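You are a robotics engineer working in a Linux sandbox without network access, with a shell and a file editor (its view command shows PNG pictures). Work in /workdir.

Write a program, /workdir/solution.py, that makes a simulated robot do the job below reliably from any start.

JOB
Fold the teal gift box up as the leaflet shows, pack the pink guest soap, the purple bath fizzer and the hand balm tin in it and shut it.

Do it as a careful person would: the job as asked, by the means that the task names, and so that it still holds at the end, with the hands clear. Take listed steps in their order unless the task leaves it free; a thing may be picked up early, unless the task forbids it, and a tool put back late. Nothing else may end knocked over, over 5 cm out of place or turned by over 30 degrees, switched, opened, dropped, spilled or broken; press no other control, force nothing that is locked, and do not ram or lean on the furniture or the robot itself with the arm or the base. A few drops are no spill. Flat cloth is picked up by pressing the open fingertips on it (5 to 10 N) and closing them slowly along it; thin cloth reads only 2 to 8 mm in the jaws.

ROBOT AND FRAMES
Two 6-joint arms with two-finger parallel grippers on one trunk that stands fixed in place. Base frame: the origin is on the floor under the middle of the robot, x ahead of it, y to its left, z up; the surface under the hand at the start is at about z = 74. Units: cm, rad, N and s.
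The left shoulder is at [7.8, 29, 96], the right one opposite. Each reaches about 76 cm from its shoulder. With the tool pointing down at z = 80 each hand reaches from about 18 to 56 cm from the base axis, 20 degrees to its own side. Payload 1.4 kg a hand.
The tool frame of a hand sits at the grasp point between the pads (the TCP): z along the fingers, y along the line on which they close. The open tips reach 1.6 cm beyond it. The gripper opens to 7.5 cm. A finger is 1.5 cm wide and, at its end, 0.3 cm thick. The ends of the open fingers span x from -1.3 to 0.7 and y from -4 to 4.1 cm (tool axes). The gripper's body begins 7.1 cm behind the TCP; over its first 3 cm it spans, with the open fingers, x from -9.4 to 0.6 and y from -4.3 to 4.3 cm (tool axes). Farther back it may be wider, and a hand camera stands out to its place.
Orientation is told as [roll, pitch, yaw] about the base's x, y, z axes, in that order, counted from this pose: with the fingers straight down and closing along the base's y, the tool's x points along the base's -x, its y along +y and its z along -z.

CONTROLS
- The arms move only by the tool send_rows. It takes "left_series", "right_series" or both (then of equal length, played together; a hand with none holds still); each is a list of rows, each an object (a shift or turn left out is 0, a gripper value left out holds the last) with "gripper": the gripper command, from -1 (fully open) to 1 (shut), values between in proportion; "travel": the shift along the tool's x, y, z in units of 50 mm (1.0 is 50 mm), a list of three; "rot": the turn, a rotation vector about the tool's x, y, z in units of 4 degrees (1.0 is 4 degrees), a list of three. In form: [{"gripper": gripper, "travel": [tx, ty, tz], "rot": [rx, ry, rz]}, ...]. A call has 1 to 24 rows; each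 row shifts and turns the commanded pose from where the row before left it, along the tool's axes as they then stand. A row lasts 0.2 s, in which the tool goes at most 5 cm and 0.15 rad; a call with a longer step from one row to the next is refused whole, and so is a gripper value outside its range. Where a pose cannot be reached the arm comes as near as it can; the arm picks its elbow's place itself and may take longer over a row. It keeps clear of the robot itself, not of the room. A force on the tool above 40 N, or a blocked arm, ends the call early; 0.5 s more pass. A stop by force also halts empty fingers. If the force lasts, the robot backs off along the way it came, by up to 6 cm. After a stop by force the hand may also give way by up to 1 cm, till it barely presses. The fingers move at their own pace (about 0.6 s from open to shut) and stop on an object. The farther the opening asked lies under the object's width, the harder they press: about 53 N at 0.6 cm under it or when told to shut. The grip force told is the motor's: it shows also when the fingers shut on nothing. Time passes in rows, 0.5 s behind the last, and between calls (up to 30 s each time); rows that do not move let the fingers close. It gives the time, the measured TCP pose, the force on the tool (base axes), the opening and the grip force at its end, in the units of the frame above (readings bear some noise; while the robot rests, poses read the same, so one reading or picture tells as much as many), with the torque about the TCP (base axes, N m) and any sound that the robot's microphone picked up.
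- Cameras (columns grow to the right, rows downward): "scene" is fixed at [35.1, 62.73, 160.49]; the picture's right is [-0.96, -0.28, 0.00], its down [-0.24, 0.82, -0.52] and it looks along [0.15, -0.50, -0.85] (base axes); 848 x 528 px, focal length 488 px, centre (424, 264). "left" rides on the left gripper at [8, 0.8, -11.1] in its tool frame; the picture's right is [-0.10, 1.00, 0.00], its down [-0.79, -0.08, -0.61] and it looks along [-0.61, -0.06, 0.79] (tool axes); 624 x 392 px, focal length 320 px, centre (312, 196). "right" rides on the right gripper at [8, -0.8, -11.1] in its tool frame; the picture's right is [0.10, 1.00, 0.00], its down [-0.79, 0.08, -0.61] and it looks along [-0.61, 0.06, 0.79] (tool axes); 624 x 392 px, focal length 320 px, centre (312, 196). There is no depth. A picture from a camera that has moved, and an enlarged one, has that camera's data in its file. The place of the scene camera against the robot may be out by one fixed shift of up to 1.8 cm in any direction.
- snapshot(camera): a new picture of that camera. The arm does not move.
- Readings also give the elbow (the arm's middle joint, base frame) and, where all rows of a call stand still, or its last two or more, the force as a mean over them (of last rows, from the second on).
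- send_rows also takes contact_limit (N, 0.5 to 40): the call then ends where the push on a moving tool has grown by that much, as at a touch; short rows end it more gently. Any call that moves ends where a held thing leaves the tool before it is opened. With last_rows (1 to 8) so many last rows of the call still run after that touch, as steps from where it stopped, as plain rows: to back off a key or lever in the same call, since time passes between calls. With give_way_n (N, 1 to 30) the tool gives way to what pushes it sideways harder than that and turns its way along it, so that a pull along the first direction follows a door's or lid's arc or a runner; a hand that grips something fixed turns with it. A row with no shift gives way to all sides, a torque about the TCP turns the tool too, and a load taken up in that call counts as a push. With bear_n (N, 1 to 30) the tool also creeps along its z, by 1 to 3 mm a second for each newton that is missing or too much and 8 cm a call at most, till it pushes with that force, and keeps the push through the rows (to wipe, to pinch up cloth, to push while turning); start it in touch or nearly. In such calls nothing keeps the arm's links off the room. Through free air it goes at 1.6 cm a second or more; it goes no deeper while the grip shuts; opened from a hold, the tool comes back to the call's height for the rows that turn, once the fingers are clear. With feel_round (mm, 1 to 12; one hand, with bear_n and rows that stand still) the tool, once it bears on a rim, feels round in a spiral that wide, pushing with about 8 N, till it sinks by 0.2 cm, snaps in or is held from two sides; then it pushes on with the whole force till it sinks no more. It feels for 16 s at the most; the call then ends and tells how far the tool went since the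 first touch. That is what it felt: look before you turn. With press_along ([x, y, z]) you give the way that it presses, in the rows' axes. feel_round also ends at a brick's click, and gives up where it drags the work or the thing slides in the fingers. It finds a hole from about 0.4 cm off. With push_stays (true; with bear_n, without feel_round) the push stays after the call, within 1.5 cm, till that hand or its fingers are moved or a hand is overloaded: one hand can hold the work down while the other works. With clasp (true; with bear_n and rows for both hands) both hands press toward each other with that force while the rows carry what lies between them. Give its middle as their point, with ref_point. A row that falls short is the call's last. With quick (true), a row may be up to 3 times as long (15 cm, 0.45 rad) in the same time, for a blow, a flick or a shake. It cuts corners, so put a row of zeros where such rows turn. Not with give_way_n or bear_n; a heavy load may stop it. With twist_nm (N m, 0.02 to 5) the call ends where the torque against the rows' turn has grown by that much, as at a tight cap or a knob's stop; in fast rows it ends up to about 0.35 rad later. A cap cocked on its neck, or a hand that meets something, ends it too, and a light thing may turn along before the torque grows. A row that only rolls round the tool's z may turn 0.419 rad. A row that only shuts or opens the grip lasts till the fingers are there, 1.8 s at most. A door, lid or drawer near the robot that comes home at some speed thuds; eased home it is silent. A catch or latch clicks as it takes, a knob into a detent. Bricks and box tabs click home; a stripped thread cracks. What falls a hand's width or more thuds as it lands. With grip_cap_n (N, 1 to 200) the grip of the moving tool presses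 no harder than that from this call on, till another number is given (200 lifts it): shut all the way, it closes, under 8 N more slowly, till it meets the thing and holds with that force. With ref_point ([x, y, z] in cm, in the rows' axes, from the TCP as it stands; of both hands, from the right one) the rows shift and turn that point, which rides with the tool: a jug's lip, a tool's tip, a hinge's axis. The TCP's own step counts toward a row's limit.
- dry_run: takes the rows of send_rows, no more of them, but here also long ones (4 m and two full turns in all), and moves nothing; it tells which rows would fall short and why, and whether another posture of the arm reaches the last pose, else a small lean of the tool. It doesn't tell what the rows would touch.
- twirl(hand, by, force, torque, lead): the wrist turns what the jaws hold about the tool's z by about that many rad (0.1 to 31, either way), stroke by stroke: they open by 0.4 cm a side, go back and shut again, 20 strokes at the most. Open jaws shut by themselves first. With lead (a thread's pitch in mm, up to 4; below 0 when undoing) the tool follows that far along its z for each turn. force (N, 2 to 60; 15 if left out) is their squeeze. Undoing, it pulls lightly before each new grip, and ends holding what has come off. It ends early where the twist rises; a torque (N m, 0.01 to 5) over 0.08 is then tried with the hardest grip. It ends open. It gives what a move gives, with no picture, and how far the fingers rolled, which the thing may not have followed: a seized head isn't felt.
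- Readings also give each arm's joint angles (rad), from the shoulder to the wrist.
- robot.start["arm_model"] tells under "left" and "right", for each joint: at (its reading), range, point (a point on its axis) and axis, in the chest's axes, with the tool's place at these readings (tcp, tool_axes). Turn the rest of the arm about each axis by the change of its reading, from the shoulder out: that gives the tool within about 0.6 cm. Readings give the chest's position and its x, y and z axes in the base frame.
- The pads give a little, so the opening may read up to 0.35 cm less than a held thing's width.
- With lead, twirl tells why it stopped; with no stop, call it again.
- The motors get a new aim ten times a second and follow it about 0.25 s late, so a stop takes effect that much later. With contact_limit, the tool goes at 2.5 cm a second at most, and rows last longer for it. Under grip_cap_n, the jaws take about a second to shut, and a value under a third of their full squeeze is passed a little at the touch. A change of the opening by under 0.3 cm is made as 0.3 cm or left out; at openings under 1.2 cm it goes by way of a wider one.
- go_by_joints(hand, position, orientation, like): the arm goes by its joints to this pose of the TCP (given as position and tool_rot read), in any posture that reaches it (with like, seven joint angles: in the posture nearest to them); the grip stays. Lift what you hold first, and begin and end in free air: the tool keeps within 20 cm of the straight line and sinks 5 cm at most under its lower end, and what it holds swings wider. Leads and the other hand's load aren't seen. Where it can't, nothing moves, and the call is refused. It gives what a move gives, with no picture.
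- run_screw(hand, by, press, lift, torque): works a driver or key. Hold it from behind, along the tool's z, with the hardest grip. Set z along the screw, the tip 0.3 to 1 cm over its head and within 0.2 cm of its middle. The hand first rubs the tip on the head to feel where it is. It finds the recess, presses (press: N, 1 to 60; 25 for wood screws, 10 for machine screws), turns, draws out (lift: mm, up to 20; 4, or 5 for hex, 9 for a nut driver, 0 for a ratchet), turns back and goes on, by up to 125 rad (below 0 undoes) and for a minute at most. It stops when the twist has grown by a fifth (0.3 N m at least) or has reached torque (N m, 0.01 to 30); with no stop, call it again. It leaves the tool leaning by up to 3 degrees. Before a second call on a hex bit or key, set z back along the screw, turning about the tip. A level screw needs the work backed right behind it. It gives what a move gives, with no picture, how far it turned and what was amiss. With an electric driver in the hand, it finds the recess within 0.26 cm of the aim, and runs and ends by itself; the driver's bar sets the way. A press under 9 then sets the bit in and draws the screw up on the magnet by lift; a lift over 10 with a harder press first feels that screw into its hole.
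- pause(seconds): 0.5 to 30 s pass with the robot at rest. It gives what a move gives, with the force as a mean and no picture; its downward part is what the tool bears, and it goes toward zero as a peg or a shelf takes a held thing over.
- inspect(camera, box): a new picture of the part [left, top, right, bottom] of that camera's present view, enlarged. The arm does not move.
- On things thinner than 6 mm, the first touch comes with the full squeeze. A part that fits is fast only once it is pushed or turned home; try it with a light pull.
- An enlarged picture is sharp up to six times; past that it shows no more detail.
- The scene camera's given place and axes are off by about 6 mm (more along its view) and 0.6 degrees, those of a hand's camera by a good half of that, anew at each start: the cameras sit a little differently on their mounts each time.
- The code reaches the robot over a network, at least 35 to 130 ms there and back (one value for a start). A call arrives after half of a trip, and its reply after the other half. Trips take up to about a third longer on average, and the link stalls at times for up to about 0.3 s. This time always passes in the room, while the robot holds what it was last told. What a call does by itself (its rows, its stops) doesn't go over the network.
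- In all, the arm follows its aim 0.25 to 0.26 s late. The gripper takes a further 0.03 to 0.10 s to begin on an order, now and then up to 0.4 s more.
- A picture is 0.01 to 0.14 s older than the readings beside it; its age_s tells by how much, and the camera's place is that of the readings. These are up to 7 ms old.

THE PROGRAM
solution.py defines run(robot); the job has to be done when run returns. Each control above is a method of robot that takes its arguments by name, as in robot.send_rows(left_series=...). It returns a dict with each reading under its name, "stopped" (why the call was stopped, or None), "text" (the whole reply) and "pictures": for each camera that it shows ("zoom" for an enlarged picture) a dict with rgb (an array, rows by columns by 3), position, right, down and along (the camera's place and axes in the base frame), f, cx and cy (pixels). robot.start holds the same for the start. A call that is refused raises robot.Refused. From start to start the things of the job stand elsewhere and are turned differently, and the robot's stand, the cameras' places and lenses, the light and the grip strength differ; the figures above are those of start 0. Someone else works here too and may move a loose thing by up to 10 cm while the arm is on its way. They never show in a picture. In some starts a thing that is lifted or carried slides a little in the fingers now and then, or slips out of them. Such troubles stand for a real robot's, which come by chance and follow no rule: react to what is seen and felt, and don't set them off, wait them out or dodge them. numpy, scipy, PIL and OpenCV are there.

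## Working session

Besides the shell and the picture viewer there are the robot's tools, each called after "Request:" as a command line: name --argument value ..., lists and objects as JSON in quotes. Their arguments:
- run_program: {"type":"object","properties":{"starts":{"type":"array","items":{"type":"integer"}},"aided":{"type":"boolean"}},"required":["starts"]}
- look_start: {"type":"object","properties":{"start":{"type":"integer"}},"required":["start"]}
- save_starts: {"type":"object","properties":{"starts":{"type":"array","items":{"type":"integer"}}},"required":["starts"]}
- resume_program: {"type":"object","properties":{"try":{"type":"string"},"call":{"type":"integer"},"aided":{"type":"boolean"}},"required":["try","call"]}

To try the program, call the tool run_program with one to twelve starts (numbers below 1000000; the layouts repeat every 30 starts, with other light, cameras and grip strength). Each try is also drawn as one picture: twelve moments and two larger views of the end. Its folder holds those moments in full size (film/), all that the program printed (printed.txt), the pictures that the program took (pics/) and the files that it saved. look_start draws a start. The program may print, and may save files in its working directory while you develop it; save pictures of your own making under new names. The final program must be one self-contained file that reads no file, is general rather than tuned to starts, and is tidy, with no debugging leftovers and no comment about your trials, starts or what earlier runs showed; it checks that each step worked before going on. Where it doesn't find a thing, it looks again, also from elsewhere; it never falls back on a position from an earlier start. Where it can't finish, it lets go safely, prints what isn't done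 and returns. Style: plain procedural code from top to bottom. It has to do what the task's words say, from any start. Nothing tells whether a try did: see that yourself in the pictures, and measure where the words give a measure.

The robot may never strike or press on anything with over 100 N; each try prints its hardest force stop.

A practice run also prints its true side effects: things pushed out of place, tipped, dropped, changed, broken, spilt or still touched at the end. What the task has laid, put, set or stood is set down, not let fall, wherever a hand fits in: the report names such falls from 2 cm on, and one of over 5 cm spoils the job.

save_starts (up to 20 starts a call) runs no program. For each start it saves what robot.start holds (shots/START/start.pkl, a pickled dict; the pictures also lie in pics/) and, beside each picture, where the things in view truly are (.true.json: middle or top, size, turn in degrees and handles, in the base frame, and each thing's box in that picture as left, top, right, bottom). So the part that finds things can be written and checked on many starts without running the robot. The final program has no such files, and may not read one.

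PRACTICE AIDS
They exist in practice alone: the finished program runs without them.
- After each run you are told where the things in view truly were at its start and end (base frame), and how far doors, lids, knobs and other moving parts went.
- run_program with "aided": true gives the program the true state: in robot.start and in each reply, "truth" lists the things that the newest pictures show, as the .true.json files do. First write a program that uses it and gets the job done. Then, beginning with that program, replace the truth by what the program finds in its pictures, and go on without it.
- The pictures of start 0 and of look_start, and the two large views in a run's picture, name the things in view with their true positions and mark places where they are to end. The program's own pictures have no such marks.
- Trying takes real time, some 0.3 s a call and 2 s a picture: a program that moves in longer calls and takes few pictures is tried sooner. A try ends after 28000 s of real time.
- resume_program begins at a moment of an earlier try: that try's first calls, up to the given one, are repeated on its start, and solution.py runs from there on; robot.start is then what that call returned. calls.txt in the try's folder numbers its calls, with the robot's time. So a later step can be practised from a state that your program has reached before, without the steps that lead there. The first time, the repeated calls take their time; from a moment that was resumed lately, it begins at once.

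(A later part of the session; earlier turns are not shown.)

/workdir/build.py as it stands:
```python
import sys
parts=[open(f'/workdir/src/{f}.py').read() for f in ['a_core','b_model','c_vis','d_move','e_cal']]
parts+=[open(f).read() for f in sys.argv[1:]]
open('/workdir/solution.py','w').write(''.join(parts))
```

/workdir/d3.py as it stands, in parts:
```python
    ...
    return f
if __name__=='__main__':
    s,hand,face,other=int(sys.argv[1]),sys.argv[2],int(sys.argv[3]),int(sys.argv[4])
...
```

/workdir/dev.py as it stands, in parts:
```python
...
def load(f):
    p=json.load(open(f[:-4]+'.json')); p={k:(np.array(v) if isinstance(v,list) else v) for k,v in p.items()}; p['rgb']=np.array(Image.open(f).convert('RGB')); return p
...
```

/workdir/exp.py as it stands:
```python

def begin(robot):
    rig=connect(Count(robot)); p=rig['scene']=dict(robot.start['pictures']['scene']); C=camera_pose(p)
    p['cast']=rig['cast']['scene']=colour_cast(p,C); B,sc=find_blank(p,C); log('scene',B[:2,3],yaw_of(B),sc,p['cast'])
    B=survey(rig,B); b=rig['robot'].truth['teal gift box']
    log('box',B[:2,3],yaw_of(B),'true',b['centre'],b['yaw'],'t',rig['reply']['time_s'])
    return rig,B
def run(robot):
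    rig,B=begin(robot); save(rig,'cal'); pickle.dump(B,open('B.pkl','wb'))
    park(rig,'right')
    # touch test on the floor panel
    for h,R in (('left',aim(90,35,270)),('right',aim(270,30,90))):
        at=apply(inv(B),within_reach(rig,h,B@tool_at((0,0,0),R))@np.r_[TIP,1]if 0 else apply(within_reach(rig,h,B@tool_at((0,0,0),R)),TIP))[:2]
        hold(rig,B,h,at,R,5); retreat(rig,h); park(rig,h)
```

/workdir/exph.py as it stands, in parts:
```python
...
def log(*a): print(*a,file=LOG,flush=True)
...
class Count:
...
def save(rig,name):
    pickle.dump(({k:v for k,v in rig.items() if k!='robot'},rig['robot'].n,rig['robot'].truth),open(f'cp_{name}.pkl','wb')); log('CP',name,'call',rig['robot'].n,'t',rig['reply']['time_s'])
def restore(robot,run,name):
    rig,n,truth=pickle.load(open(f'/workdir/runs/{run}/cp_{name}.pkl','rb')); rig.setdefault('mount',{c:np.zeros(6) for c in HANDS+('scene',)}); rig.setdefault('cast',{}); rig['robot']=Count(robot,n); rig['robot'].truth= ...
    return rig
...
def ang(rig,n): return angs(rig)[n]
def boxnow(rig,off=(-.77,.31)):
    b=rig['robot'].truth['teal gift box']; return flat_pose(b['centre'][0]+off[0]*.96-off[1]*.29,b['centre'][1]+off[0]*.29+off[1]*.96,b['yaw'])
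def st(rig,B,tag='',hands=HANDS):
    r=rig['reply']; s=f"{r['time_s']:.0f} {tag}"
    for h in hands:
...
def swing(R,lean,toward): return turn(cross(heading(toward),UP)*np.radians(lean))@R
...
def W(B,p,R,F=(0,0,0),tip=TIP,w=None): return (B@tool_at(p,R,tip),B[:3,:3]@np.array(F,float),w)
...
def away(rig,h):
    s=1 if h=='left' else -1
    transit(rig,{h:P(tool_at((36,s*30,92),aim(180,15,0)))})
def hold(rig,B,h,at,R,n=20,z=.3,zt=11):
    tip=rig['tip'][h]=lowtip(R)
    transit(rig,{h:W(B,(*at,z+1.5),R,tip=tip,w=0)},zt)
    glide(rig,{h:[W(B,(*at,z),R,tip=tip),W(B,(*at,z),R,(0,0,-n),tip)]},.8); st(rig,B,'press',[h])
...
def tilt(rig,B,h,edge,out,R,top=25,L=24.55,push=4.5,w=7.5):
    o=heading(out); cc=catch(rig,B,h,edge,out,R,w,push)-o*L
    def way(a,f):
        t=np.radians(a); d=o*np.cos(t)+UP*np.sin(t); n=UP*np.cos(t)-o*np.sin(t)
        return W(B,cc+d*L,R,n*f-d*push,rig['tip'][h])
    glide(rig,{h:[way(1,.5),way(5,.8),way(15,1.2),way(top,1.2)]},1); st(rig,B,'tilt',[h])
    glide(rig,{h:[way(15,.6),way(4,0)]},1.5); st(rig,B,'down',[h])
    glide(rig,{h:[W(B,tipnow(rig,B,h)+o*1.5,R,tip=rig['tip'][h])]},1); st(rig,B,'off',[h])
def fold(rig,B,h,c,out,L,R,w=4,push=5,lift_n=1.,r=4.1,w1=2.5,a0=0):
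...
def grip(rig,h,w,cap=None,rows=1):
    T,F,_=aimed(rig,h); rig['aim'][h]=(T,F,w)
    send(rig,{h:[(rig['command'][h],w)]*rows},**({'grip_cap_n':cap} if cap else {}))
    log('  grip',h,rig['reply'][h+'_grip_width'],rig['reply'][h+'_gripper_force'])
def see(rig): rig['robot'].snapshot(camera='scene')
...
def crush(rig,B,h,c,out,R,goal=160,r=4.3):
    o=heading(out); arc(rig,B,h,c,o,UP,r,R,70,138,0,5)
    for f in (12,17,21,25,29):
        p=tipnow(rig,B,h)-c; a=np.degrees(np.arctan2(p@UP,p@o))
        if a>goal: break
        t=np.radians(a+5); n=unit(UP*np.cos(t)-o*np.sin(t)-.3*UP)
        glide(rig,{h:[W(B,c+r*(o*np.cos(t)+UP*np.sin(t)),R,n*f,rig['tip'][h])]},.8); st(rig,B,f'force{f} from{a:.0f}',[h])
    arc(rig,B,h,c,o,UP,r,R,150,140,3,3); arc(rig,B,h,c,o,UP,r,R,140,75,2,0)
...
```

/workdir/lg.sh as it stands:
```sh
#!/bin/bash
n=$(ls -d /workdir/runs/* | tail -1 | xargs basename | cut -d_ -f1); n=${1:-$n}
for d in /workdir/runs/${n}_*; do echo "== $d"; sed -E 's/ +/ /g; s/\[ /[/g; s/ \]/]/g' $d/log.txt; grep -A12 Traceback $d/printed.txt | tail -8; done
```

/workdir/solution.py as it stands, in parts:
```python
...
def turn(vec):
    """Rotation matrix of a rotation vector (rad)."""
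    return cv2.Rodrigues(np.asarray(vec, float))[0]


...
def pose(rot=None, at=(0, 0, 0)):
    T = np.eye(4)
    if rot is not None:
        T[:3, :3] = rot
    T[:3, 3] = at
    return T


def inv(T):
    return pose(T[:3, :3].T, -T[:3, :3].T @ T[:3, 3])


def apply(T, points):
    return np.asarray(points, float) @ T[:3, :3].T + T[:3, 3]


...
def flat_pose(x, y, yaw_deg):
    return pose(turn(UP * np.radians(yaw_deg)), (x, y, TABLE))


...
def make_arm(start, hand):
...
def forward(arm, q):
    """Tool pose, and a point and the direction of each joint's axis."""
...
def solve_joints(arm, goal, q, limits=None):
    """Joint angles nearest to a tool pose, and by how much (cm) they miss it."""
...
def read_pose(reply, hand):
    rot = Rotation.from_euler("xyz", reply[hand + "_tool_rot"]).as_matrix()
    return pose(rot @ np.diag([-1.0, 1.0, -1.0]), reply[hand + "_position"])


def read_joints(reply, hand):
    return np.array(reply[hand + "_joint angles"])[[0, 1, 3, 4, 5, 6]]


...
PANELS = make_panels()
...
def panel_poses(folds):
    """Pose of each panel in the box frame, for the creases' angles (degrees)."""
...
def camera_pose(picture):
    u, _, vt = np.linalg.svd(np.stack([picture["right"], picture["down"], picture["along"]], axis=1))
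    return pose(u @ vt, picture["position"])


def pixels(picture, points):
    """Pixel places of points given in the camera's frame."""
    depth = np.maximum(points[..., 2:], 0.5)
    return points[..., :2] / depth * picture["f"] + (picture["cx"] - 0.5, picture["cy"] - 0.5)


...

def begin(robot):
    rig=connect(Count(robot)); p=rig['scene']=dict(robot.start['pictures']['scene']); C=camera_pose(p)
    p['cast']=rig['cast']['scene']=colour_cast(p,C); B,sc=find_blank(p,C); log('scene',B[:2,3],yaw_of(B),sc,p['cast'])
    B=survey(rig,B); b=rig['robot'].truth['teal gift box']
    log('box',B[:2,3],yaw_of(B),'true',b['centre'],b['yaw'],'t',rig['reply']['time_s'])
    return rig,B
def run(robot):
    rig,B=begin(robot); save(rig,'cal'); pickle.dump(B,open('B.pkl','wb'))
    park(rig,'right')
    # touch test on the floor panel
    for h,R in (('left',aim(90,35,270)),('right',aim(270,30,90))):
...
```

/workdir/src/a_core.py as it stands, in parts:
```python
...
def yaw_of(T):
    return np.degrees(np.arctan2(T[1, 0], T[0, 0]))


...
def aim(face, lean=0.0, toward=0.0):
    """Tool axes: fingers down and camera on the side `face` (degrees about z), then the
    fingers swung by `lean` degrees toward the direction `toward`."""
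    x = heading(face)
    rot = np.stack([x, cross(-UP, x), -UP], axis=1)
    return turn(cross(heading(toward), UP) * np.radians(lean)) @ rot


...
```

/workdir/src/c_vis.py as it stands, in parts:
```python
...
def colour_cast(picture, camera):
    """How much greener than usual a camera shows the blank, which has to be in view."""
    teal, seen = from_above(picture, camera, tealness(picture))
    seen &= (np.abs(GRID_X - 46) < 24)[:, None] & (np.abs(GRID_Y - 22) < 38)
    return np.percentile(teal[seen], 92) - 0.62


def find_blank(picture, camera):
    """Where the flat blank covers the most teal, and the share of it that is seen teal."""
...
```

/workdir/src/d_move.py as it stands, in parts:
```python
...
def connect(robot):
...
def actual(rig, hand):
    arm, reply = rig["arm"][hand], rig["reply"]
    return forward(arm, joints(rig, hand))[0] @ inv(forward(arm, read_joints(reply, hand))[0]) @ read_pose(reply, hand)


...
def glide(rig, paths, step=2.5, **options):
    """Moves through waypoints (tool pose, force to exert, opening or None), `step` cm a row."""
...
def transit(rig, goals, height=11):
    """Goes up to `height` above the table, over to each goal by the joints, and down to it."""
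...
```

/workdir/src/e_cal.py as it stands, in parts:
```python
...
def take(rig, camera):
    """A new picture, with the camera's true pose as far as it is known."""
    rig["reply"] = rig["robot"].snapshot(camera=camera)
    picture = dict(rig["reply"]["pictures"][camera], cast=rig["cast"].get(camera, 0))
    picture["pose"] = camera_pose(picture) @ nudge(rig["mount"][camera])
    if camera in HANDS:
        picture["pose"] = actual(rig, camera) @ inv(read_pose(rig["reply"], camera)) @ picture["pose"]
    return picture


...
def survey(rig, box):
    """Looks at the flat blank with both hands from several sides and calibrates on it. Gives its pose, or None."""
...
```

```bash
cd /workdir && python3 - <<'EOF'
s=open('src/e_cal.py').read()
s=s.replace('''    rig["reply"] = rig["robot"].snapshot(camera=camera)
    picture = dict(rig["reply"]["pictures"][camera], cast''','''    picture = dict(rig["robot"].snapshot(camera=camera)["pictures"][camera], cast''')
open('src/e_cal.py','w').write(s)
EOF
cat > mock.py <<'EOF'
"""Kinematic stand-in for smoke tests: python3 mock.py START"""
import sys,os,pickle,copy,numpy as np,cv2,time
sys.path.insert(0,'/workdir'); os.makedirs('/tmp/mock',exist_ok=True); os.chdir('/tmp/mock')
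import solution as S
from scipy.spatial.transform import Rotation
class Robot:
    class Refused(Exception): pass
    def __init__(s,n,start=None):
        import json
        s.start=pickle.load(open(f'/workdir/shots/{n}/start.pkl','rb')); th=[]
        for c in ['scene','left','right']: th+=json.load(open(f'/workdir/shots/{n}/pics/000_{c}.true.json'))['things']
        s.truth=list({t['name']:t for t in th}.values()); s.start['truth']=s.truth
        b={t['name']:t for t in th}['teal gift box']; s.B=S.flat_pose(*b['centre'][:2],b['yaw']); s.folds={}
        s.arm={h:S.make_arm(s.start,h) for h in S.HANDS}; s.q={h:S.read_joints(s.start,h) for h in S.HANDS}
        s.cmd={h:S.read_pose(s.start,h) for h in S.HANDS}; s.w={h:7.5 for h in S.HANDS}; s.t=0
        s.M={h:S.inv(s.cmd[h])@S.camera_pose(s.start['pictures'][h]) for h in S.HANDS}
    def reply(s):
        r={'time_s':s.t,'stopped':None,'text':'','pictures':{},'truth':s.truth}
        for h in S.HANDS:
            T=S.forward(s.arm[h],s.q[h])[0]; r[h+'_position']=T[:3,3]; r[h+'_tool_rot']=Rotation.from_matrix(T[:3,:3]@np.diag([-1.,1,-1])).as_euler('xyz')
            r[h+'_joint angles']=np.insert(s.q[h],2,0); r[h+'_grip_width']=max(s.w[h],.22); r[h+'_gripper_force']=0; r[h+'_force']=[0,0,0]
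        return r
    def send_rows(s,left_series=None,right_series=None,**kw):
        for h,rows in (('left',left_series),('right',right_series)):
            assert rows is None or 1<=len(rows)<=24
            for r in rows or []:
                tr=np.array(r['travel'])*5; ro=np.radians(np.array(r['rot'])*4); assert np.linalg.norm(tr)<=5.001 and np.linalg.norm(ro)<=.1501,(tr,ro)
                s.cmd[h]=s.cmd[h]@S.pose(S.turn(ro),tr); s.w[h]=(1-r['gripper'])*3.75
                s.q[h],m=S.solve_joints(s.arm[h],s.cmd[h],s.q[h])
                if m>.5: print('mock short',h,round(m,1),round(s.t))
        s.t+=.55+.2*len(left_series or right_series); return s.reply()
    def pause(s,seconds): s.t+=seconds; return s.reply()
    def snapshot(s,camera):
        p=dict(s.start['pictures'][camera]); s.t+=.1
        if camera!='scene':
            C=S.forward(s.arm[camera],s.q[camera])[0]@s.M[camera]; p.update(position=C[:3,3],right=C[:3,0],down=C[:3,1],along=C[:3,2])
        C=S.camera_pose(p); im=np.zeros_like(p['rgb']); im[:]=(160,138,100)
        for n,T in S.panel_poses(s.folds).items():
            o=S.PANELS[n]['outline']; P=S.apply(S.inv(C)@s.B@T,np.c_[o,np.full(len(o),.13)])
            if (P[:,2]>1).all(): cv2.fillPoly(im,[(S.pixels(p,P)*16).astype(np.int32)],(55,110,115),cv2.LINE_AA,4)
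        if camera!='scene':
            for y in (-1,1):
                P=S.apply(S.inv(s.M[camera]),[(.55,y*(s.w[camera]/2+.15),1.6),(.55,y*s.w[camera]/2,-5),(.55,y*(s.w[camera]/2+2),-5)])
                cv2.fillPoly(im,[(S.pixels(p,P)*16).astype(np.int32)],(30,30,30),cv2.LINE_AA,4)
        p['rgb']=im; return {'pictures':{camera:p,'zoom':p},'text':'','time_s':s.t,'truth':s.truth}
    def inspect(s,camera,box): return s.snapshot(camera)
if __name__=='__main__':
    r=Robot(int(sys.argv[1])); t=time.time()
    if len(sys.argv)>2:
        rig=pickle.load(open(f'/workdir/runs/{sys.argv[2]}/cp_{sys.argv[3]}.pkl','rb')); r.truth=list(rig[2].values()); rig=rig[0]
        r.q={h:S.read_joints(rig['reply'],h) for h in S.HANDS}; r.cmd=dict(rig['command']); r.start={**r.start,**r.reply(),'pictures':r.start['pictures']}
    S.run(r); print('done',r.t,'cpu',time.time()-t); os.system("grep -E 'MISS|STOP' log.txt | head; tail -%s log.txt"%os.environ.get('N',3))
EOF
python3 build.py exph.py exp.py && N=22 python3 mock.py 18
```

```text
scene [41.  13.5] 18.0 0.74797565 0.0617193
  sight left 153 [153, 152, 152, 152, 153, 153, 153, 74, 152, 152, 152, 130]
  sight left 161 [161, 161, 161, 161, 161, 161, 156, 161, 161, 161, 156, 37]
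  sight left 227 [227, 227, 227, 227, 227, 227, 227, 227, 227, 227, 227, 34]
  sight left 130 [130, 130, 130]
  sight left 149 [149, 149, 149]
  sight left 119 [119, 119, 119]
  sight right 163 [163, 163, 163, 163, 163, 163, 163, 44, 65, 163, 163, 66]
  sight right 123 [123, 123, 122, 122, 123, 123, 123, 77, 123, 123, 123, 123]
  sight right 124 [124, 97, 124, 124, 123, 124, 124, 76, 44, 92, 124, 19]
  sight right 202 [202, 202, 201]
  sight right 143 [143, 143, 142]
  sight right 156 [156, 156, 156]
  misfits [0.23 0.51 0.19 0.19 0.21 0.22 0.54 0.17 0.24 0.19 0.15 0.35] {'left': array([223.97, 162.  , 394.76, 147.75]), 'right': array([226.36, 148.75, 398.1 , 164.  ])}
   left [-0.02 -0.11 -0.16  0.31 -0.    0.01] [-0.01 -0.01  0.06] [0.01 0.02 0.  ] 0.022716343
   right [ 0.03 -0.15 -0.04  0.16 -0.02  0.04] [-0.    0.    0.08] [ 0.02  0.02 -0.03] 0.022716343
box [41.58 11.63] 17.028099031134083 true [41.6, 11.6, 74.1] 17.0 t 47.60000000000001
CP cal call 26 t 47.60000000000001
58 press L[-1.41  1.64 -1.28] F[0. 0. 0.] box[-0.8  0.3] -0 t0 
70 press R[-1.57 -1.3  -2.18] F[0. 0. 0.] box[-0.8  0.3] -0 t0 
done 76.45 cpu 3.4899814128875732
```

```bash
cd /workdir && ls runs/027_start18 runs/034_start18; for r in 026 027 034; do [ -f runs/${r}_start18/solution.py ] && sed -n '/^def run/,$p' runs/${r}_start18/solution.py; done; ./lg.sh 027 | cut -c1-150
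```

```text
runs/027_start18:
calls.txt
cp_sides.pkl
cp_tilted.pkl
film
film.png
log.txt
pics
printed.txt
solution.py

runs/034_start18:
calls.txt
cp_ears.pkl
cp_sides.pkl
cp_tilted.pkl
film
film.png
log.txt
pics
printed.txt
solution.py
def run(robot):
    rig=restore(robot,'024_start18','far80'); B=boxnow(rig)
    c=np.array([9.76,2.92,-.28]); R=swing(aim(90,25,270),10,180); o=heading(0); h='left'; a=80
    for top,f,wait in ((143,3.5,0),(150,7,0),(150,7,0),(143,3.5,25)):
        arc(rig,B,h,c,o,UP,4.1,R,a,top,3.5 if a==80 else 0,f)
        if wait: rig['reply']=rig['robot'].pause(seconds=wait); st(rig,B,'wait',[h])
        arc(rig,B,h,c,o,UP,4.1,R,top,45,3.5,0); a=45
    rig['reply']=rig['robot'].pause(seconds=20); st(rig,B,'wait',[h])
    away(rig,'right')
    hold(rig,B,'left',(2,2),swing(aim(90,35,270),20,180))
    R=swing(aim(270,30,90),15,0); B=boxnow(rig)
    c=lift(rig,B,'right','side-',(-9.65,-3),180,5.25,R,w=4)
    overbend(rig,B,'right',c,180,R,143); save(rig,'sides')
    hold(rig,B,'left',(0,4),aim(90,35,270),8)
    rig['robot'].snapshot(camera='scene'); zoom(rig,apply(B,(0,0,2)),90)
def run(robot):
    rig,B=begin18(robot)
    glide(rig,{'left':[W(B,(12,14,14),aim(110,20,300),w=7.5)],'right':[W(B,(-6,-10,14),aim(240,20,40),w=0)]},4)
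    rig['robot'].snapshot(camera='scene')
    Rf=swing(aim(90,25,270),8,180); Rn=swing(aim(270,30,90),8,0)
    hold(rig,B,'right',(-11.5,-1),aim(270,20,90),12)
    tilt(rig,B,'left',(14.9,2),0,Rf)
    rise=lambda h: glide(rig,{h:[P(actual(rig,h)),P(pose(None,(0,0,5))@actual(rig,h))]},2)
    rise('right'); st(rig,B,'free',[]); B=boxnow(rig)
    hold(rig,B,'left',(11.5,1),aim(90,20,270),12)
    tilt(rig,B,'right',(-14.9,-2),180,Rn)
    rise('left'); st(rig,B,'free',[]); B=boxnow(rig); save(rig,'tilted')
    hold(rig,B,'left',(2,2),swing(aim(90,35,270),20,180))
    R=swing(aim(270,30,90),15,0)
    c=fold(rig,B,'right',(-9.65,-3),180,5.25,R)
    overbend(rig,B,'right',c,180,R,143)
    away(rig,'left'); B=boxnow(rig)
    hold(rig,B,'right',(-2,1),swing(aim(270,20,90),30,0))
    R=swing(aim(90,25,270),10,180)
    c=fold(rig,B,'left',(9.65,3),0,5.25,R,w=7)
    overbend(rig,B,'left',c,0,R,143); save(rig,'sides')
    rig['robot'].snapshot(camera='scene'); zoom(rig,apply(B,(0,0,2)),90)
def run(robot):
    rig=restore(robot,'027_start18','sides'); B=boxnow(rig)
    crush(rig,B,'left',np.array([9.65,3,.13]),0,swing(aim(90,25,270),10,180))
    transit(rig,{'left':W(B,(6,10,12),aim(90,35,270))}); R=swing(aim(270,30,90),15,0)
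    transit(rig,{'right':W(B,(-13,-3,3.5),R,tip=lowtip(R),w=0)}); rig['tip']['right']=lowtip(R)
    hold(rig,B,'left',(3,2),swing(aim(90,35,270),20,180))
    crush(rig,B,'right',np.array([-9.65,-3,.13]),180,R)
    park(rig,'left'); park(rig,'right'); look(rig,B); B=boxnow(rig)
    save(rig,'sides')
    hold(rig,B,'left',(0,12.5),aim(90,38,270),10)
    twist_ear(rig,B,'right',-1,-1,(140,88))
    park(rig,'right')
    drag_by_wall(rig,B,flat_pose(41.5,7.5,-3),'left'); see(rig); B=boxnow(rig); log(B[:3,3],yaw_of(B))
    hold(rig,B,'left',(0,15.5),aim(90,38,270),10)
    twist_ear(rig,B,'right',1,-1,(140,88),lean=30)
    transit(rig,{'right':W(B,(0,-14,12),aim(250,30,70))})
    park(rig,'left')
    hold(rig,B,'right',(0,-12.8),aim(270,42,90),15)
    twist_ear(rig,B,'left',1,1,(140,88),lean=22)
    twist_ear(rig,B,'left',-1,1,(140,88))
    save(rig,'ears')
    tilt_by_wall(rig,B,'left',-8.15,33)
    park(rig,'left'); park(rig,'right'); look(rig,B); B=boxnow(rig)
    save(rig,'tilted')
== /workdir/runs/027_start18
8 press R[-11.62 -1.18 0.2] F[-0.1 0.1 -11.8] box[-0. 0.] 0 t0 
13 slide L[14.86 2.32 -0.46] F[-3.4 -0.1 -2.2] box[-0. 0.] 0 t0 
14 in L[14.85 2.31 -0.47] F[-4.8 0.1 -1.] box[-0.1 0.] 0 t0 
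18 tilt L[13.02 2.17 9.5] F[-5.4 0.9 0.6] box[-0.8 0.] 0 t22 side-=22.1 front=0.7 back=6.3 side+=5.0
20 down L[14.78 2.4 1.43] F[-4.6 -0.1 -1.] box[-0.1 0.] 0 t4 side-=4.1 front=1.0 back=0.3 side+=2.1
21 off L[16.27 2.11 1.64] F[-0.5 0.2 0.1] box[-0.1 0.] 0 t2 side-=1.6 back=-0.0 side+=1.3
22 free box[-0.1 0.] 0 t0 side-=4.2
27 press L[11.03 1.28 -0.23] F[0.3 -0.1 -10.3] box[0. 0.] -0 t0 side+=-0.0
32 slide R[-14.73 -2.3 -0.11] F[3.4 0.7 -3.1] box[0. 0.] -0 t0 
33 in R[-14.73 -2.38 -0.08] F[5.1 0.8 -2.8] box[0. 0.] -0 t0 
36 tilt R[-12.26 -2.51 9.66] F[3.6 -0.8 2.] box[0.7 -0.] -0 t22 side-=13.1 back=6.1 side+=21.5 wing+=2.5
38 down R[-14.39 -2.64 1.91] F[4.5 0.9 -2.2] box[0.1 -0.1] 1 t4 side-=9.9 back=0.2 side+=3.5 wing+=2.1
39 off R[-16.04 -2.97 1.71] F[0.3 0.2 -0.5] box[0.1 -0.1] 1 t1 side-=7.2 side+=1.4 wing+=1.4
41 free box[0.1 -0.1] 1 t0 side+=3.9
CP tilted call 22 t 41.0
46 press L[1.91 2.28 -0.21] F[1.3 -0.6 -18.8] box[0. 0.] 0 t0 
51 slide R[-14.55 -3.47 -0.08] F[3.6 1.3 -4.7] box[0. 0.] 0 t0 
52 in R[-14.59 -3.49 -0.05] F[5.2 0.5 -1.9] box[0. 0.] 0 t0 
54 up20 R[-14.21 -3.52 1.45] F[4.7 -1.1 5.3] box[0. 0.] 0 t0 side-=24.9
55 up35 R[-13.17 -3.54 2.93] F[3.8 -0.2 3.3] box[0. 0.] 0 t0 side-=44.3
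57 up80 R[-9.85 -3.31 4.66] F[3.9 0.7 -1.9] box[0. 0.] 0 t0 side-=86.0
59 arc143 at135 r4.7 R[-6.02 -3.23 3.4] F[2.3 0.5 -5.] box[0. 0.] 0 t0 side-=135.2 fe-=-1.5 be-=-1.4 front=0.3
61 arc68 at60 r4.0 R[-11.32 -3.67 3.56] F[0.2 -0.5 0.7] box[0.1 -0.] 0 t0 side-=69.1
70 press R[-2.36 0.87 0.36] F[0.2 -0.4 -20.7] box[0. 0.] 0 t0 wing-=1.4
77 slide L[14.96 3.42 -0.46] F[-3.6 -0.1 -2.3] box[0. 0.] 0 t0 
78 in L[14.9 3.43 -0.51] F[-5.1 0.2 -1.] box[0. 0.] 0 t0 
80 up20 L[14.78 3.41 1.05] F[-6.6 0.7 3.2] box[0. 0.] 0 t0 side+=20.3
81 up35 L[14.21 3.39 2.19] F[-5.8 1. 2.8] box[0. 0.] 0 t0 side+=33.3
82 up80 L[11.63 3.36 4.16] F[-4.6 -0. -1.] box[0. 0.] 0 t0 side+=69.7
84 arc143 at133 r3.8 L[7.09 3.38 2.4] F[-2.3 -0.3 -3.5] box[0. 0.] 0 t0 side+=134.3 fe+=-0.3
86 arc68 at65 r4.2 L[11.41 3.53 3.41] F[-0.3 -0.2 0.1] box[0. 0.] 0 t0 side+=71.1
CP sides call 45 t 86.2
```

```bash
cd /workdir && python3 - <<'EOF'
s=open('exph.py').read()
s=s.replace("""def boxnow(rig,off=(-.77,.31)):
    b=rig['robot'].truth['teal gift box']; return""","""def boxnow(rig,off=(-.77,.31)):
    b=rig['robot'].truth['teal gift box']
    if 'off' in rig: return flat_pose(b['centre'][0]+rig['off'][0],b['centre'][1]+rig['off'][1],b['yaw']+rig['off'][2])
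    return""")
s+='''
def begin(robot):
    rig=connect(Count(robot)); p=rig['scene']=dict(robot.start['pictures']['scene']); C=camera_pose(p)
    p['cast']=rig['cast']['scene']=colour_cast(p,C); B,sc=find_blank(p,C); log('scene',B[:2,3],yaw_of(B),sc,p['cast'])
    B=survey(rig,B); b=rig['robot'].truth['teal gift box']
    rig['off']=np.r_[B[:2,3]-b['centre'][:2],yaw_of(B)-b['yaw']]
    log('box',B[:2,3],yaw_of(B),'off',rig['off'],'t',rig['reply']['time_s'])
    return rig,B
def rise(rig,h,d=5): glide(rig,{h:[P(actual(rig,h)),P(pose(None,(0,0,d))@actual(rig,h))]},2)
'''
open('exph.py','w').write(s)
EOF
cat > exp.py <<'EOF'

def run(robot):
    rig,B=begin(robot); save(rig,'cal')
    transit(rig,{'right':W(B,(-6,-10,14),aim(240,20,40),w=0)}); transit(rig,{'left':W(B,(12,14,14),aim(110,20,300),w=7.5)})
    see(rig)
    Rf=swing(aim(90,25,270),8,180); Rn=swing(aim(270,30,90),8,0)
    hold(rig,B,'right',(-11.5,-1),aim(270,20,90),12)
    tilt(rig,B,'left',(14.9,2),0,Rf,30)
    rise(rig,'right'); st(rig,B,'free',[]); B=boxnow(rig)
    hold(rig,B,'left',(11.5,1),aim(90,20,270),12)
    tilt(rig,B,'right',(-14.9,-2),180,Rn,30)
    rise(rig,'left'); st(rig,B,'free',[]); B=boxnow(rig); save(rig,'tilted')
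    hold(rig,B,'left',(3,2),swing(aim(90,35,270),20,180))
    R=swing(aim(270,30,90),15,0)
    c=fold(rig,B,'right',(-9.65,-3),180,5.25,R)
    crush(rig,B,'right',c,180,R)
    away(rig,'left'); B=boxnow(rig)
    hold(rig,B,'right',(-2,1),swing(aim(270,20,90),30,0))
    R=swing(aim(90,25,270),10,180)
    c=fold(rig,B,'left',(9.65,3),0,5.25,R,w=7)
    crush(rig,B,'left',c,0,R); save(rig,'sides')
EOF
python3 build.py exph.py exp.py && python3 mock.py 4
```

```text
161 arc140 at158 r5.7 L[-5.56  6.13 -2.39] F[0. 0. 0.] box[0. 0.] -0 t0 
163 arc75 at73 r4.3 L[ 1.    5.12 -0.39] F[0. 0. 0.] box[0. 0.] -0 t0 
CP sides call 79 t 162.80000000000004
done 162.80000000000004 cpu 4.063863515853882
```

Request:
run_program --starts '[48,4,6]' --aided true

```text
start 48: the program ran to its end; ended at 153 s after 83 calls; force stops 0; side effects: wb box is still touched; picture: runs/039_start48/film.png
truly, at the start (base frame, cm): teal gift box middle [41.6, 11.6, 74.1], turned 17.0 degrees; pink guest soap middle [29.4, -14.4, 75.2], turned -113.0 degrees; teal gift box inside top [41.5, 11.8, 74.3], turned 17.0 degrees; purple bath fizzer middle [48.6, -14.2, 75.1], turned 37.0 degrees; hand balm tin middle [52.4, -26.2, 75.0], turned 71.0 degrees; teal gift box left side middle [29.8, 8.0, 74.1], turned to 0.0 degrees (shut 90.0, open 0.0); teal gift box left back ear middle [26.7, 18.3, 74.1], turned to 0.0 degrees (shut 90.0, open 0.0); teal gift box left front ear middle [32.9, -2.3, 74.1], turned to -0.0 degrees (shut 90.0, open 0.0); teal gift box back wall middle [38.4, 22.0, 74.1], turned to -0.0 degrees (shut 90.0, open 0.0); teal gift box front wall middle [44.7, 1.2, 74.1], turned to -0.0 degrees (shut 90.0, open 0.0); teal gift box left lid wing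 middle [24.5, 28.9, 74.1], turned to 0.0 degrees (shut 90.0, open 0.0); teal gift box wall top middle [45.6, -1.6, 74.1], turned to -0.0 degrees (shut 90.0, open 0.0); teal gift box inner wall middle [46.4, -4.4, 74.1], turned to -0.0 degrees (shut 90.0, open 0.0); teal gift box lid middle [35.4, 31.8, 74.1], turned to 0.0 degrees (shut 90.0, open 0.0); teal gift box right side middle [53.3, 15.2, 74.1], turned to 0.0 degrees (shut 90.0, open 0.0); teal gift box right back ear middle [50.2, 25.5, 74.1], turned to 0.0 degrees (shut 90.0, open 0.0)
truly, at the end (base frame, cm): teal gift box middle [41.5, 11.5, 74.1], turned 17.0 degrees; pink guest soap middle [29.4, -14.4, 75.2], turned -113.0 degrees; teal gift box inside top [41.5, 11.7, 74.3], turned 17.0 degrees; purple bath fizzer middle [48.6, -14.2, 75.1], turned 37.0 degrees; hand balm tin middle [52.4, -26.2, 75.0], turned 71.0 degrees; teal gift box right side middle [50.8, 14.5, 76.8], turned to 88.3 degrees (shut 90.0, open 0.0); teal gift box left side middle [32.3, 8.6, 76.8], turned to 89.0 degrees (shut 90.0, open 0.0); teal gift box right back ear middle [49.5, 24.6, 76.7], turned to -38.7 degrees (shut 90.0, open 0.0); teal gift box back wall middle [38.3, 21.9, 74.2], turned to 0.0 degrees (shut 90.0, open 0.0); teal gift box front wall middle [44.8, 1.2, 74.2], turned to 0.1 degrees (shut 90.0, open 0.0); teal gift box left back ear middle [27.5, 17.7, 76.8], turned to -40.2 degrees (shut 90.0, open 0.0); teal gift box left front ear middle [33.5, -1.5, 76.8], turned to -40.2 degrees (shut 90.0, open 0.0); teal gift box right front ear middle [55.6, 5.4, 76.7], turned to -38.7 degrees (shut 90.0, open 0.0); teal gift box wall top middle [45.7, -1.6, 74.2], turned to -0.0 degrees (shut 90.0, open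 0.0); teal gift box inner wall middle [46.5, -4.4, 74.2], turned to -0.0 degrees (shut 90.0, open 0.0); teal gift box right lid wing middle [45.8, 35.4, 74.2], turned to 1.4 degrees (shut 90.0, open 0.0)
truly, parts that move: teal gift box left side turns from 90 (shut) to 0 (open) degrees: 0 at the start, 0 to 161.6 on the way, 89 at the end; teal gift box left back ear turns from 90 (shut) to 0 (open) degrees: 0 at the start, -78.9 to 0.1 on the way, -40.2 at the end; teal gift box left front ear turns from 90 (shut) to 0 (open) degrees: -0 at the start, -78.9 to -0 on the way, -40.2 at the end; teal gift box back wall turns from 90 (shut) to 0 (open) degrees: -0 at the start, -0 to 7.9 on the way, 0 at the end; teal gift box front wall turns from 90 (shut) to 0 (open) degrees: -0 at the start, -0 to 1.2 on the way, 0.1 at the end; teal gift box left lid wing turns from 90 (shut) to 0 (open) degrees: 0 at the start, 0 to 1.4 on the way, 1.4 at the end; teal gift box wall top turns from 90 (shut) to 0 (open) degrees: -0 at the start, -0 to -0 on the way, -0 at the end; teal gift box inner wall turns from 90 (shut) to 0 (open) degrees: -0 at the start, -0 to -0 on the way, -0 at the end

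start 4: the program ran to its end; ended at 159 s after 82 calls; force stops 0; side effects: wb box is still touched; picture: runs/039_start4/film.png
truly, at the start (base frame, cm): teal gift box middle [44.8, 10.0, 74.1], turned 21.0 degrees; pink guest soap middle [28.5, -8.1, 75.2], turned 30.0 degrees; teal gift box inside top [44.8, 10.1, 74.3], turned 21.0 degrees; purple bath fizzer middle [62.3, -15.3, 75.1], turned -79.0 degrees; hand balm tin middle [44.8, -24.2, 75.0], turned 58.0 degrees; teal gift box left back ear middle [29.5, 15.6, 74.1], turned to 0.0 degrees (shut 90.0, open 0.0); teal gift box left side middle [33.3, 5.6, 74.1], turned to 0.0 degrees (shut 90.0, open 0.0); teal gift box back wall middle [41.0, 20.1, 74.1], turned to -0.0 degrees (shut 90.0, open 0.0); teal gift box left lid wing middle [26.7, 26.0, 74.1], turned to 0.0 degrees (shut 90.0, open 0.0); teal gift box left front ear middle [37.2, -4.5, 74.1], turned to -0.0 degrees (shut 90.0, open 0.0); teal gift box lid middle [37.3, 29.7, 74.1], turned to 0.0 degrees (shut 90.0, open 0.0); teal gift box front wall middle [48.7, -0.1, 74.1], turned to -0.0 degrees (shut 90.0, open 0.0); teal gift box wall top middle [49.7, -2.9, 74.1], turned to -0.0 degrees (shut 90.0, open 0.0); teal gift box right back ear middle [52.5, 24.4, 74.1], turned to 0.0 degrees (shut 90.0, open 0.0); teal gift box right side middle [56.3, 14.4, 74.1], turned to 0.0 degrees (shut 90.0, open 0.0); teal gift box inner wall middle [50.8, -5.7, 74.1], turned to -0.0 degrees (shut 90.0, open 0.0)
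truly, at the end (base frame, cm): teal gift box middle [44.8, 9.9, 74.1], turned 22.0 degrees; pink guest soap middle [28.5, -8.1, 75.2], turned 30.0 degrees; teal gift box inside top [44.8, 10.1, 74.3], turned 22.0 degrees; purple bath fizzer middle [62.3, -15.3, 75.1], turned -79.0 degrees; hand balm tin middle [44.8, -24.2, 75.0], turned 58.0 degrees; teal gift box right side middle [53.9, 13.5, 76.8], turned to 86.6 degrees (shut 90.0, open 0.0); teal gift box left side middle [35.8, 6.4, 76.8], turned to 89.6 degrees (shut 90.0, open 0.0); teal gift box right back ear middle [51.8, 23.7, 76.7], turned to -36.2 degrees (shut 90.0, open 0.0); teal gift box back wall middle [40.8, 20.0, 74.1], turned to 0.0 degrees (shut 90.0, open 0.0); teal gift box front wall middle [48.8, -0.1, 74.2], turned to 0.1 degrees (shut 90.0, open 0.0); teal gift box left back ear middle [30.4, 15.0, 76.8], turned to -40.8 degrees (shut 90.0, open 0.0); teal gift box left front ear middle [37.8, -3.7, 76.8], turned to -40.8 degrees (shut 90.0, open 0.0); teal gift box right front ear middle [59.3, 4.7, 76.7], turned to -36.2 degrees (shut 90.0, open 0.0); teal gift box wall top middle [49.9, -2.9, 74.2], turned to -0.0 degrees (shut 90.0, open 0.0); teal gift box inner wall middle [51.0, -5.6, 74.2], turned to -0.0 degrees (shut 90.0, open 0.0); teal gift box right lid wing middle [47.4, 34.0, 74.2], turned to 1.4 degrees (shut 90.0, open 0.0)
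truly, parts that move: teal gift box left back ear turns from 90 (shut) to 0 (open) degrees: 0 at the start, -78.9 to 0 on the way, -40.8 at the end; teal gift box left side turns from 90 (shut) to 0 (open) degrees: 0 at the start, 0 to 161.8 on the way, 89.6 at the end; teal gift box back wall turns from 90 (shut) to 0 (open) degrees: -0 at the start, -0 to 7.8 on the way, 0 at the end; teal gift box left lid wing turns from 90 (shut) to 0 (open) degrees: 0 at the start, 0 to 1.4 on the way, 1.4 at the end; teal gift box left front ear turns from 90 (shut) to 0 (open) degrees: -0 at the start, -78.9 to -0 on the way, -40.8 at the end; teal gift box lid turns from 90 (shut) to 0 (open) degrees: 0 at the start, 0 to 0 on the way, -0 at the end; teal gift box front wall turns from 90 (shut) to 0 (open) degrees: -0 at the start, -0 to 1.1 on the way, 0.1 at the end; teal gift box wall top turns from 90 (shut) to 0 (open) degrees: -0 at the start, -0 to -0 on the way, -0 at the end

start 6: the program ran to its end; ended at 155 s after 83 calls; force stops 0; side effects: wb box is still touched; picture: runs/039_start6/film.png
truly, at the start (base frame, cm): teal gift box middle [41.8, 10.7, 74.1], turned 22.0 degrees; pink guest soap middle [35.2, -20.5, 75.2], turned 167.0 degrees; teal gift box inside top [41.7, 10.8, 74.3], turned 22.0 degrees; purple bath fizzer middle [34.1, -35.7, 75.1], turned 1.0 degrees; hand balm tin middle [60.3, -18.3, 75.0], turned -156.0 degrees; teal gift box left side middle [30.4, 6.0, 74.1], turned to 0.0 degrees (shut 90.0, open 0.0); teal gift box left back ear middle [26.3, 15.9, 74.1], turned to 0.0 degrees (shut 90.0, open 0.0); teal gift box left front ear middle [34.5, -4.0, 74.1], turned to -0.0 degrees (shut 90.0,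 open 0.0); teal gift box back wall middle [37.7, 20.7, 74.1], turned to -0.0 degrees (shut 90.0, open 0.0); teal gift box front wall middle [45.9, 0.7, 74.1], turned to -0.0 degrees (shut 90.0, open 0.0); teal gift box wall top middle [47.1, -2.1, 74.1], turned to -0.0 degrees (shut 90.0, open 0.0); teal gift box inner wall middle [48.2, -4.8, 74.1], turned to -0.0 degrees (shut 90.0, open 0.0); teal gift box left lid wing middle [23.2, 26.2, 74.1], turned to 0.0 degrees (shut 90.0, open 0.0); teal gift box right side middle [53.2, 15.4, 74.1], turned to 0.0 degrees (shut 90.0, open 0.0); teal gift box lid middle [33.7, 30.2, 74.1], turned to 0.0 degrees (shut 90.0, open 0.0); teal gift box right back ear middle [49.0, 25.3, 74.1], turned to 0.0 degrees (shut 90.0, open 0.0)
truly, at the end (base frame, cm): teal gift box middle [41.8, 10.6, 74.1], turned 23.0 degrees; pink guest soap middle [35.2, -20.5, 75.2], turned 167.0 degrees; teal gift box inside top [41.7, 10.8, 74.3], turned 23.0 degrees; purple bath fizzer middle [34.1, -35.7, 75.1], turned 1.0 degrees; hand balm tin middle [60.3, -18.3, 75.0], turned -156.0 degrees; teal gift box right side middle [50.8, 14.5, 76.8], turned to 88.1 degrees (shut 90.0, open 0.0); teal gift box left side middle [33.0, 6.8, 76.8], turned to 90.4 degrees (shut 90.0, open 0.0); teal gift box right back ear middle [48.4, 24.5, 76.7], turned to -38.4 degrees (shut 90.0, open 0.0); teal gift box back wall middle [37.5, 20.6, 74.2], turned to 0.0 degrees (shut 90.0, open 0.0); teal gift box left back ear middle [27.2, 15.3, 76.8], turned to -40.2 degrees (shut 90.0, open 0.0); teal gift box front wall middle [46.1, 0.7, 74.2], turned to 0.0 degrees (shut 90.0, open 0.0); teal gift box left front ear middle [35.2, -3.2, 76.8], turned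 to -40.2 degrees (shut 90.0, open 0.0); teal gift box right front ear middle [56.4, 5.9, 76.7], turned to -38.4 degrees (shut 90.0, open 0.0); teal gift box wall top middle [47.3, -2.0, 74.2], turned to -0.0 degrees (shut 90.0, open 0.0); teal gift box inner wall middle [48.5, -4.7, 74.2], turned to -0.0 degrees (shut 90.0, open 0.0); teal gift box right lid wing middle [43.6, 34.8, 74.2], turned to 1.4 degrees (shut 90.0, open 0.0)
truly, parts that move: teal gift box left side turns from 90 (shut) to 0 (open) degrees: 0 at the start, 0 to 161.7 on the way, 90.4 at the end; teal gift box left back ear turns from 90 (shut) to 0 (open) degrees: 0 at the start, -78.9 to 0.1 on the way, -40.2 at the end; teal gift box left front ear turns from 90 (shut) to 0 (open) degrees: -0 at the start, -78.9 to -0 on the way, -40.2 at the end; teal gift box back wall turns from 90 (shut) to 0 (open) degrees: -0 at the start, -0 to 7.9 on the way, 0 at the end; teal gift box front wall turns from 90 (shut) to 0 (open) degrees: -0 at the start, -0 to 1.2 on the way, 0 at the end; teal gift box wall top turns from 90 (shut) to 0 (open) degrees: -0 at the start, -0 to -0 on the way, -0 at the end; teal gift box inner wall turns from 90 (shut) to 0 (open) degrees: -0 at the start, -0 to -0 on the way, -0 at the end; teal gift box left lid wing turns from 90 (shut) to 0 (open) degrees: 0 at the start, 0 to 1.3 on the way, 1.3 at the end
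```

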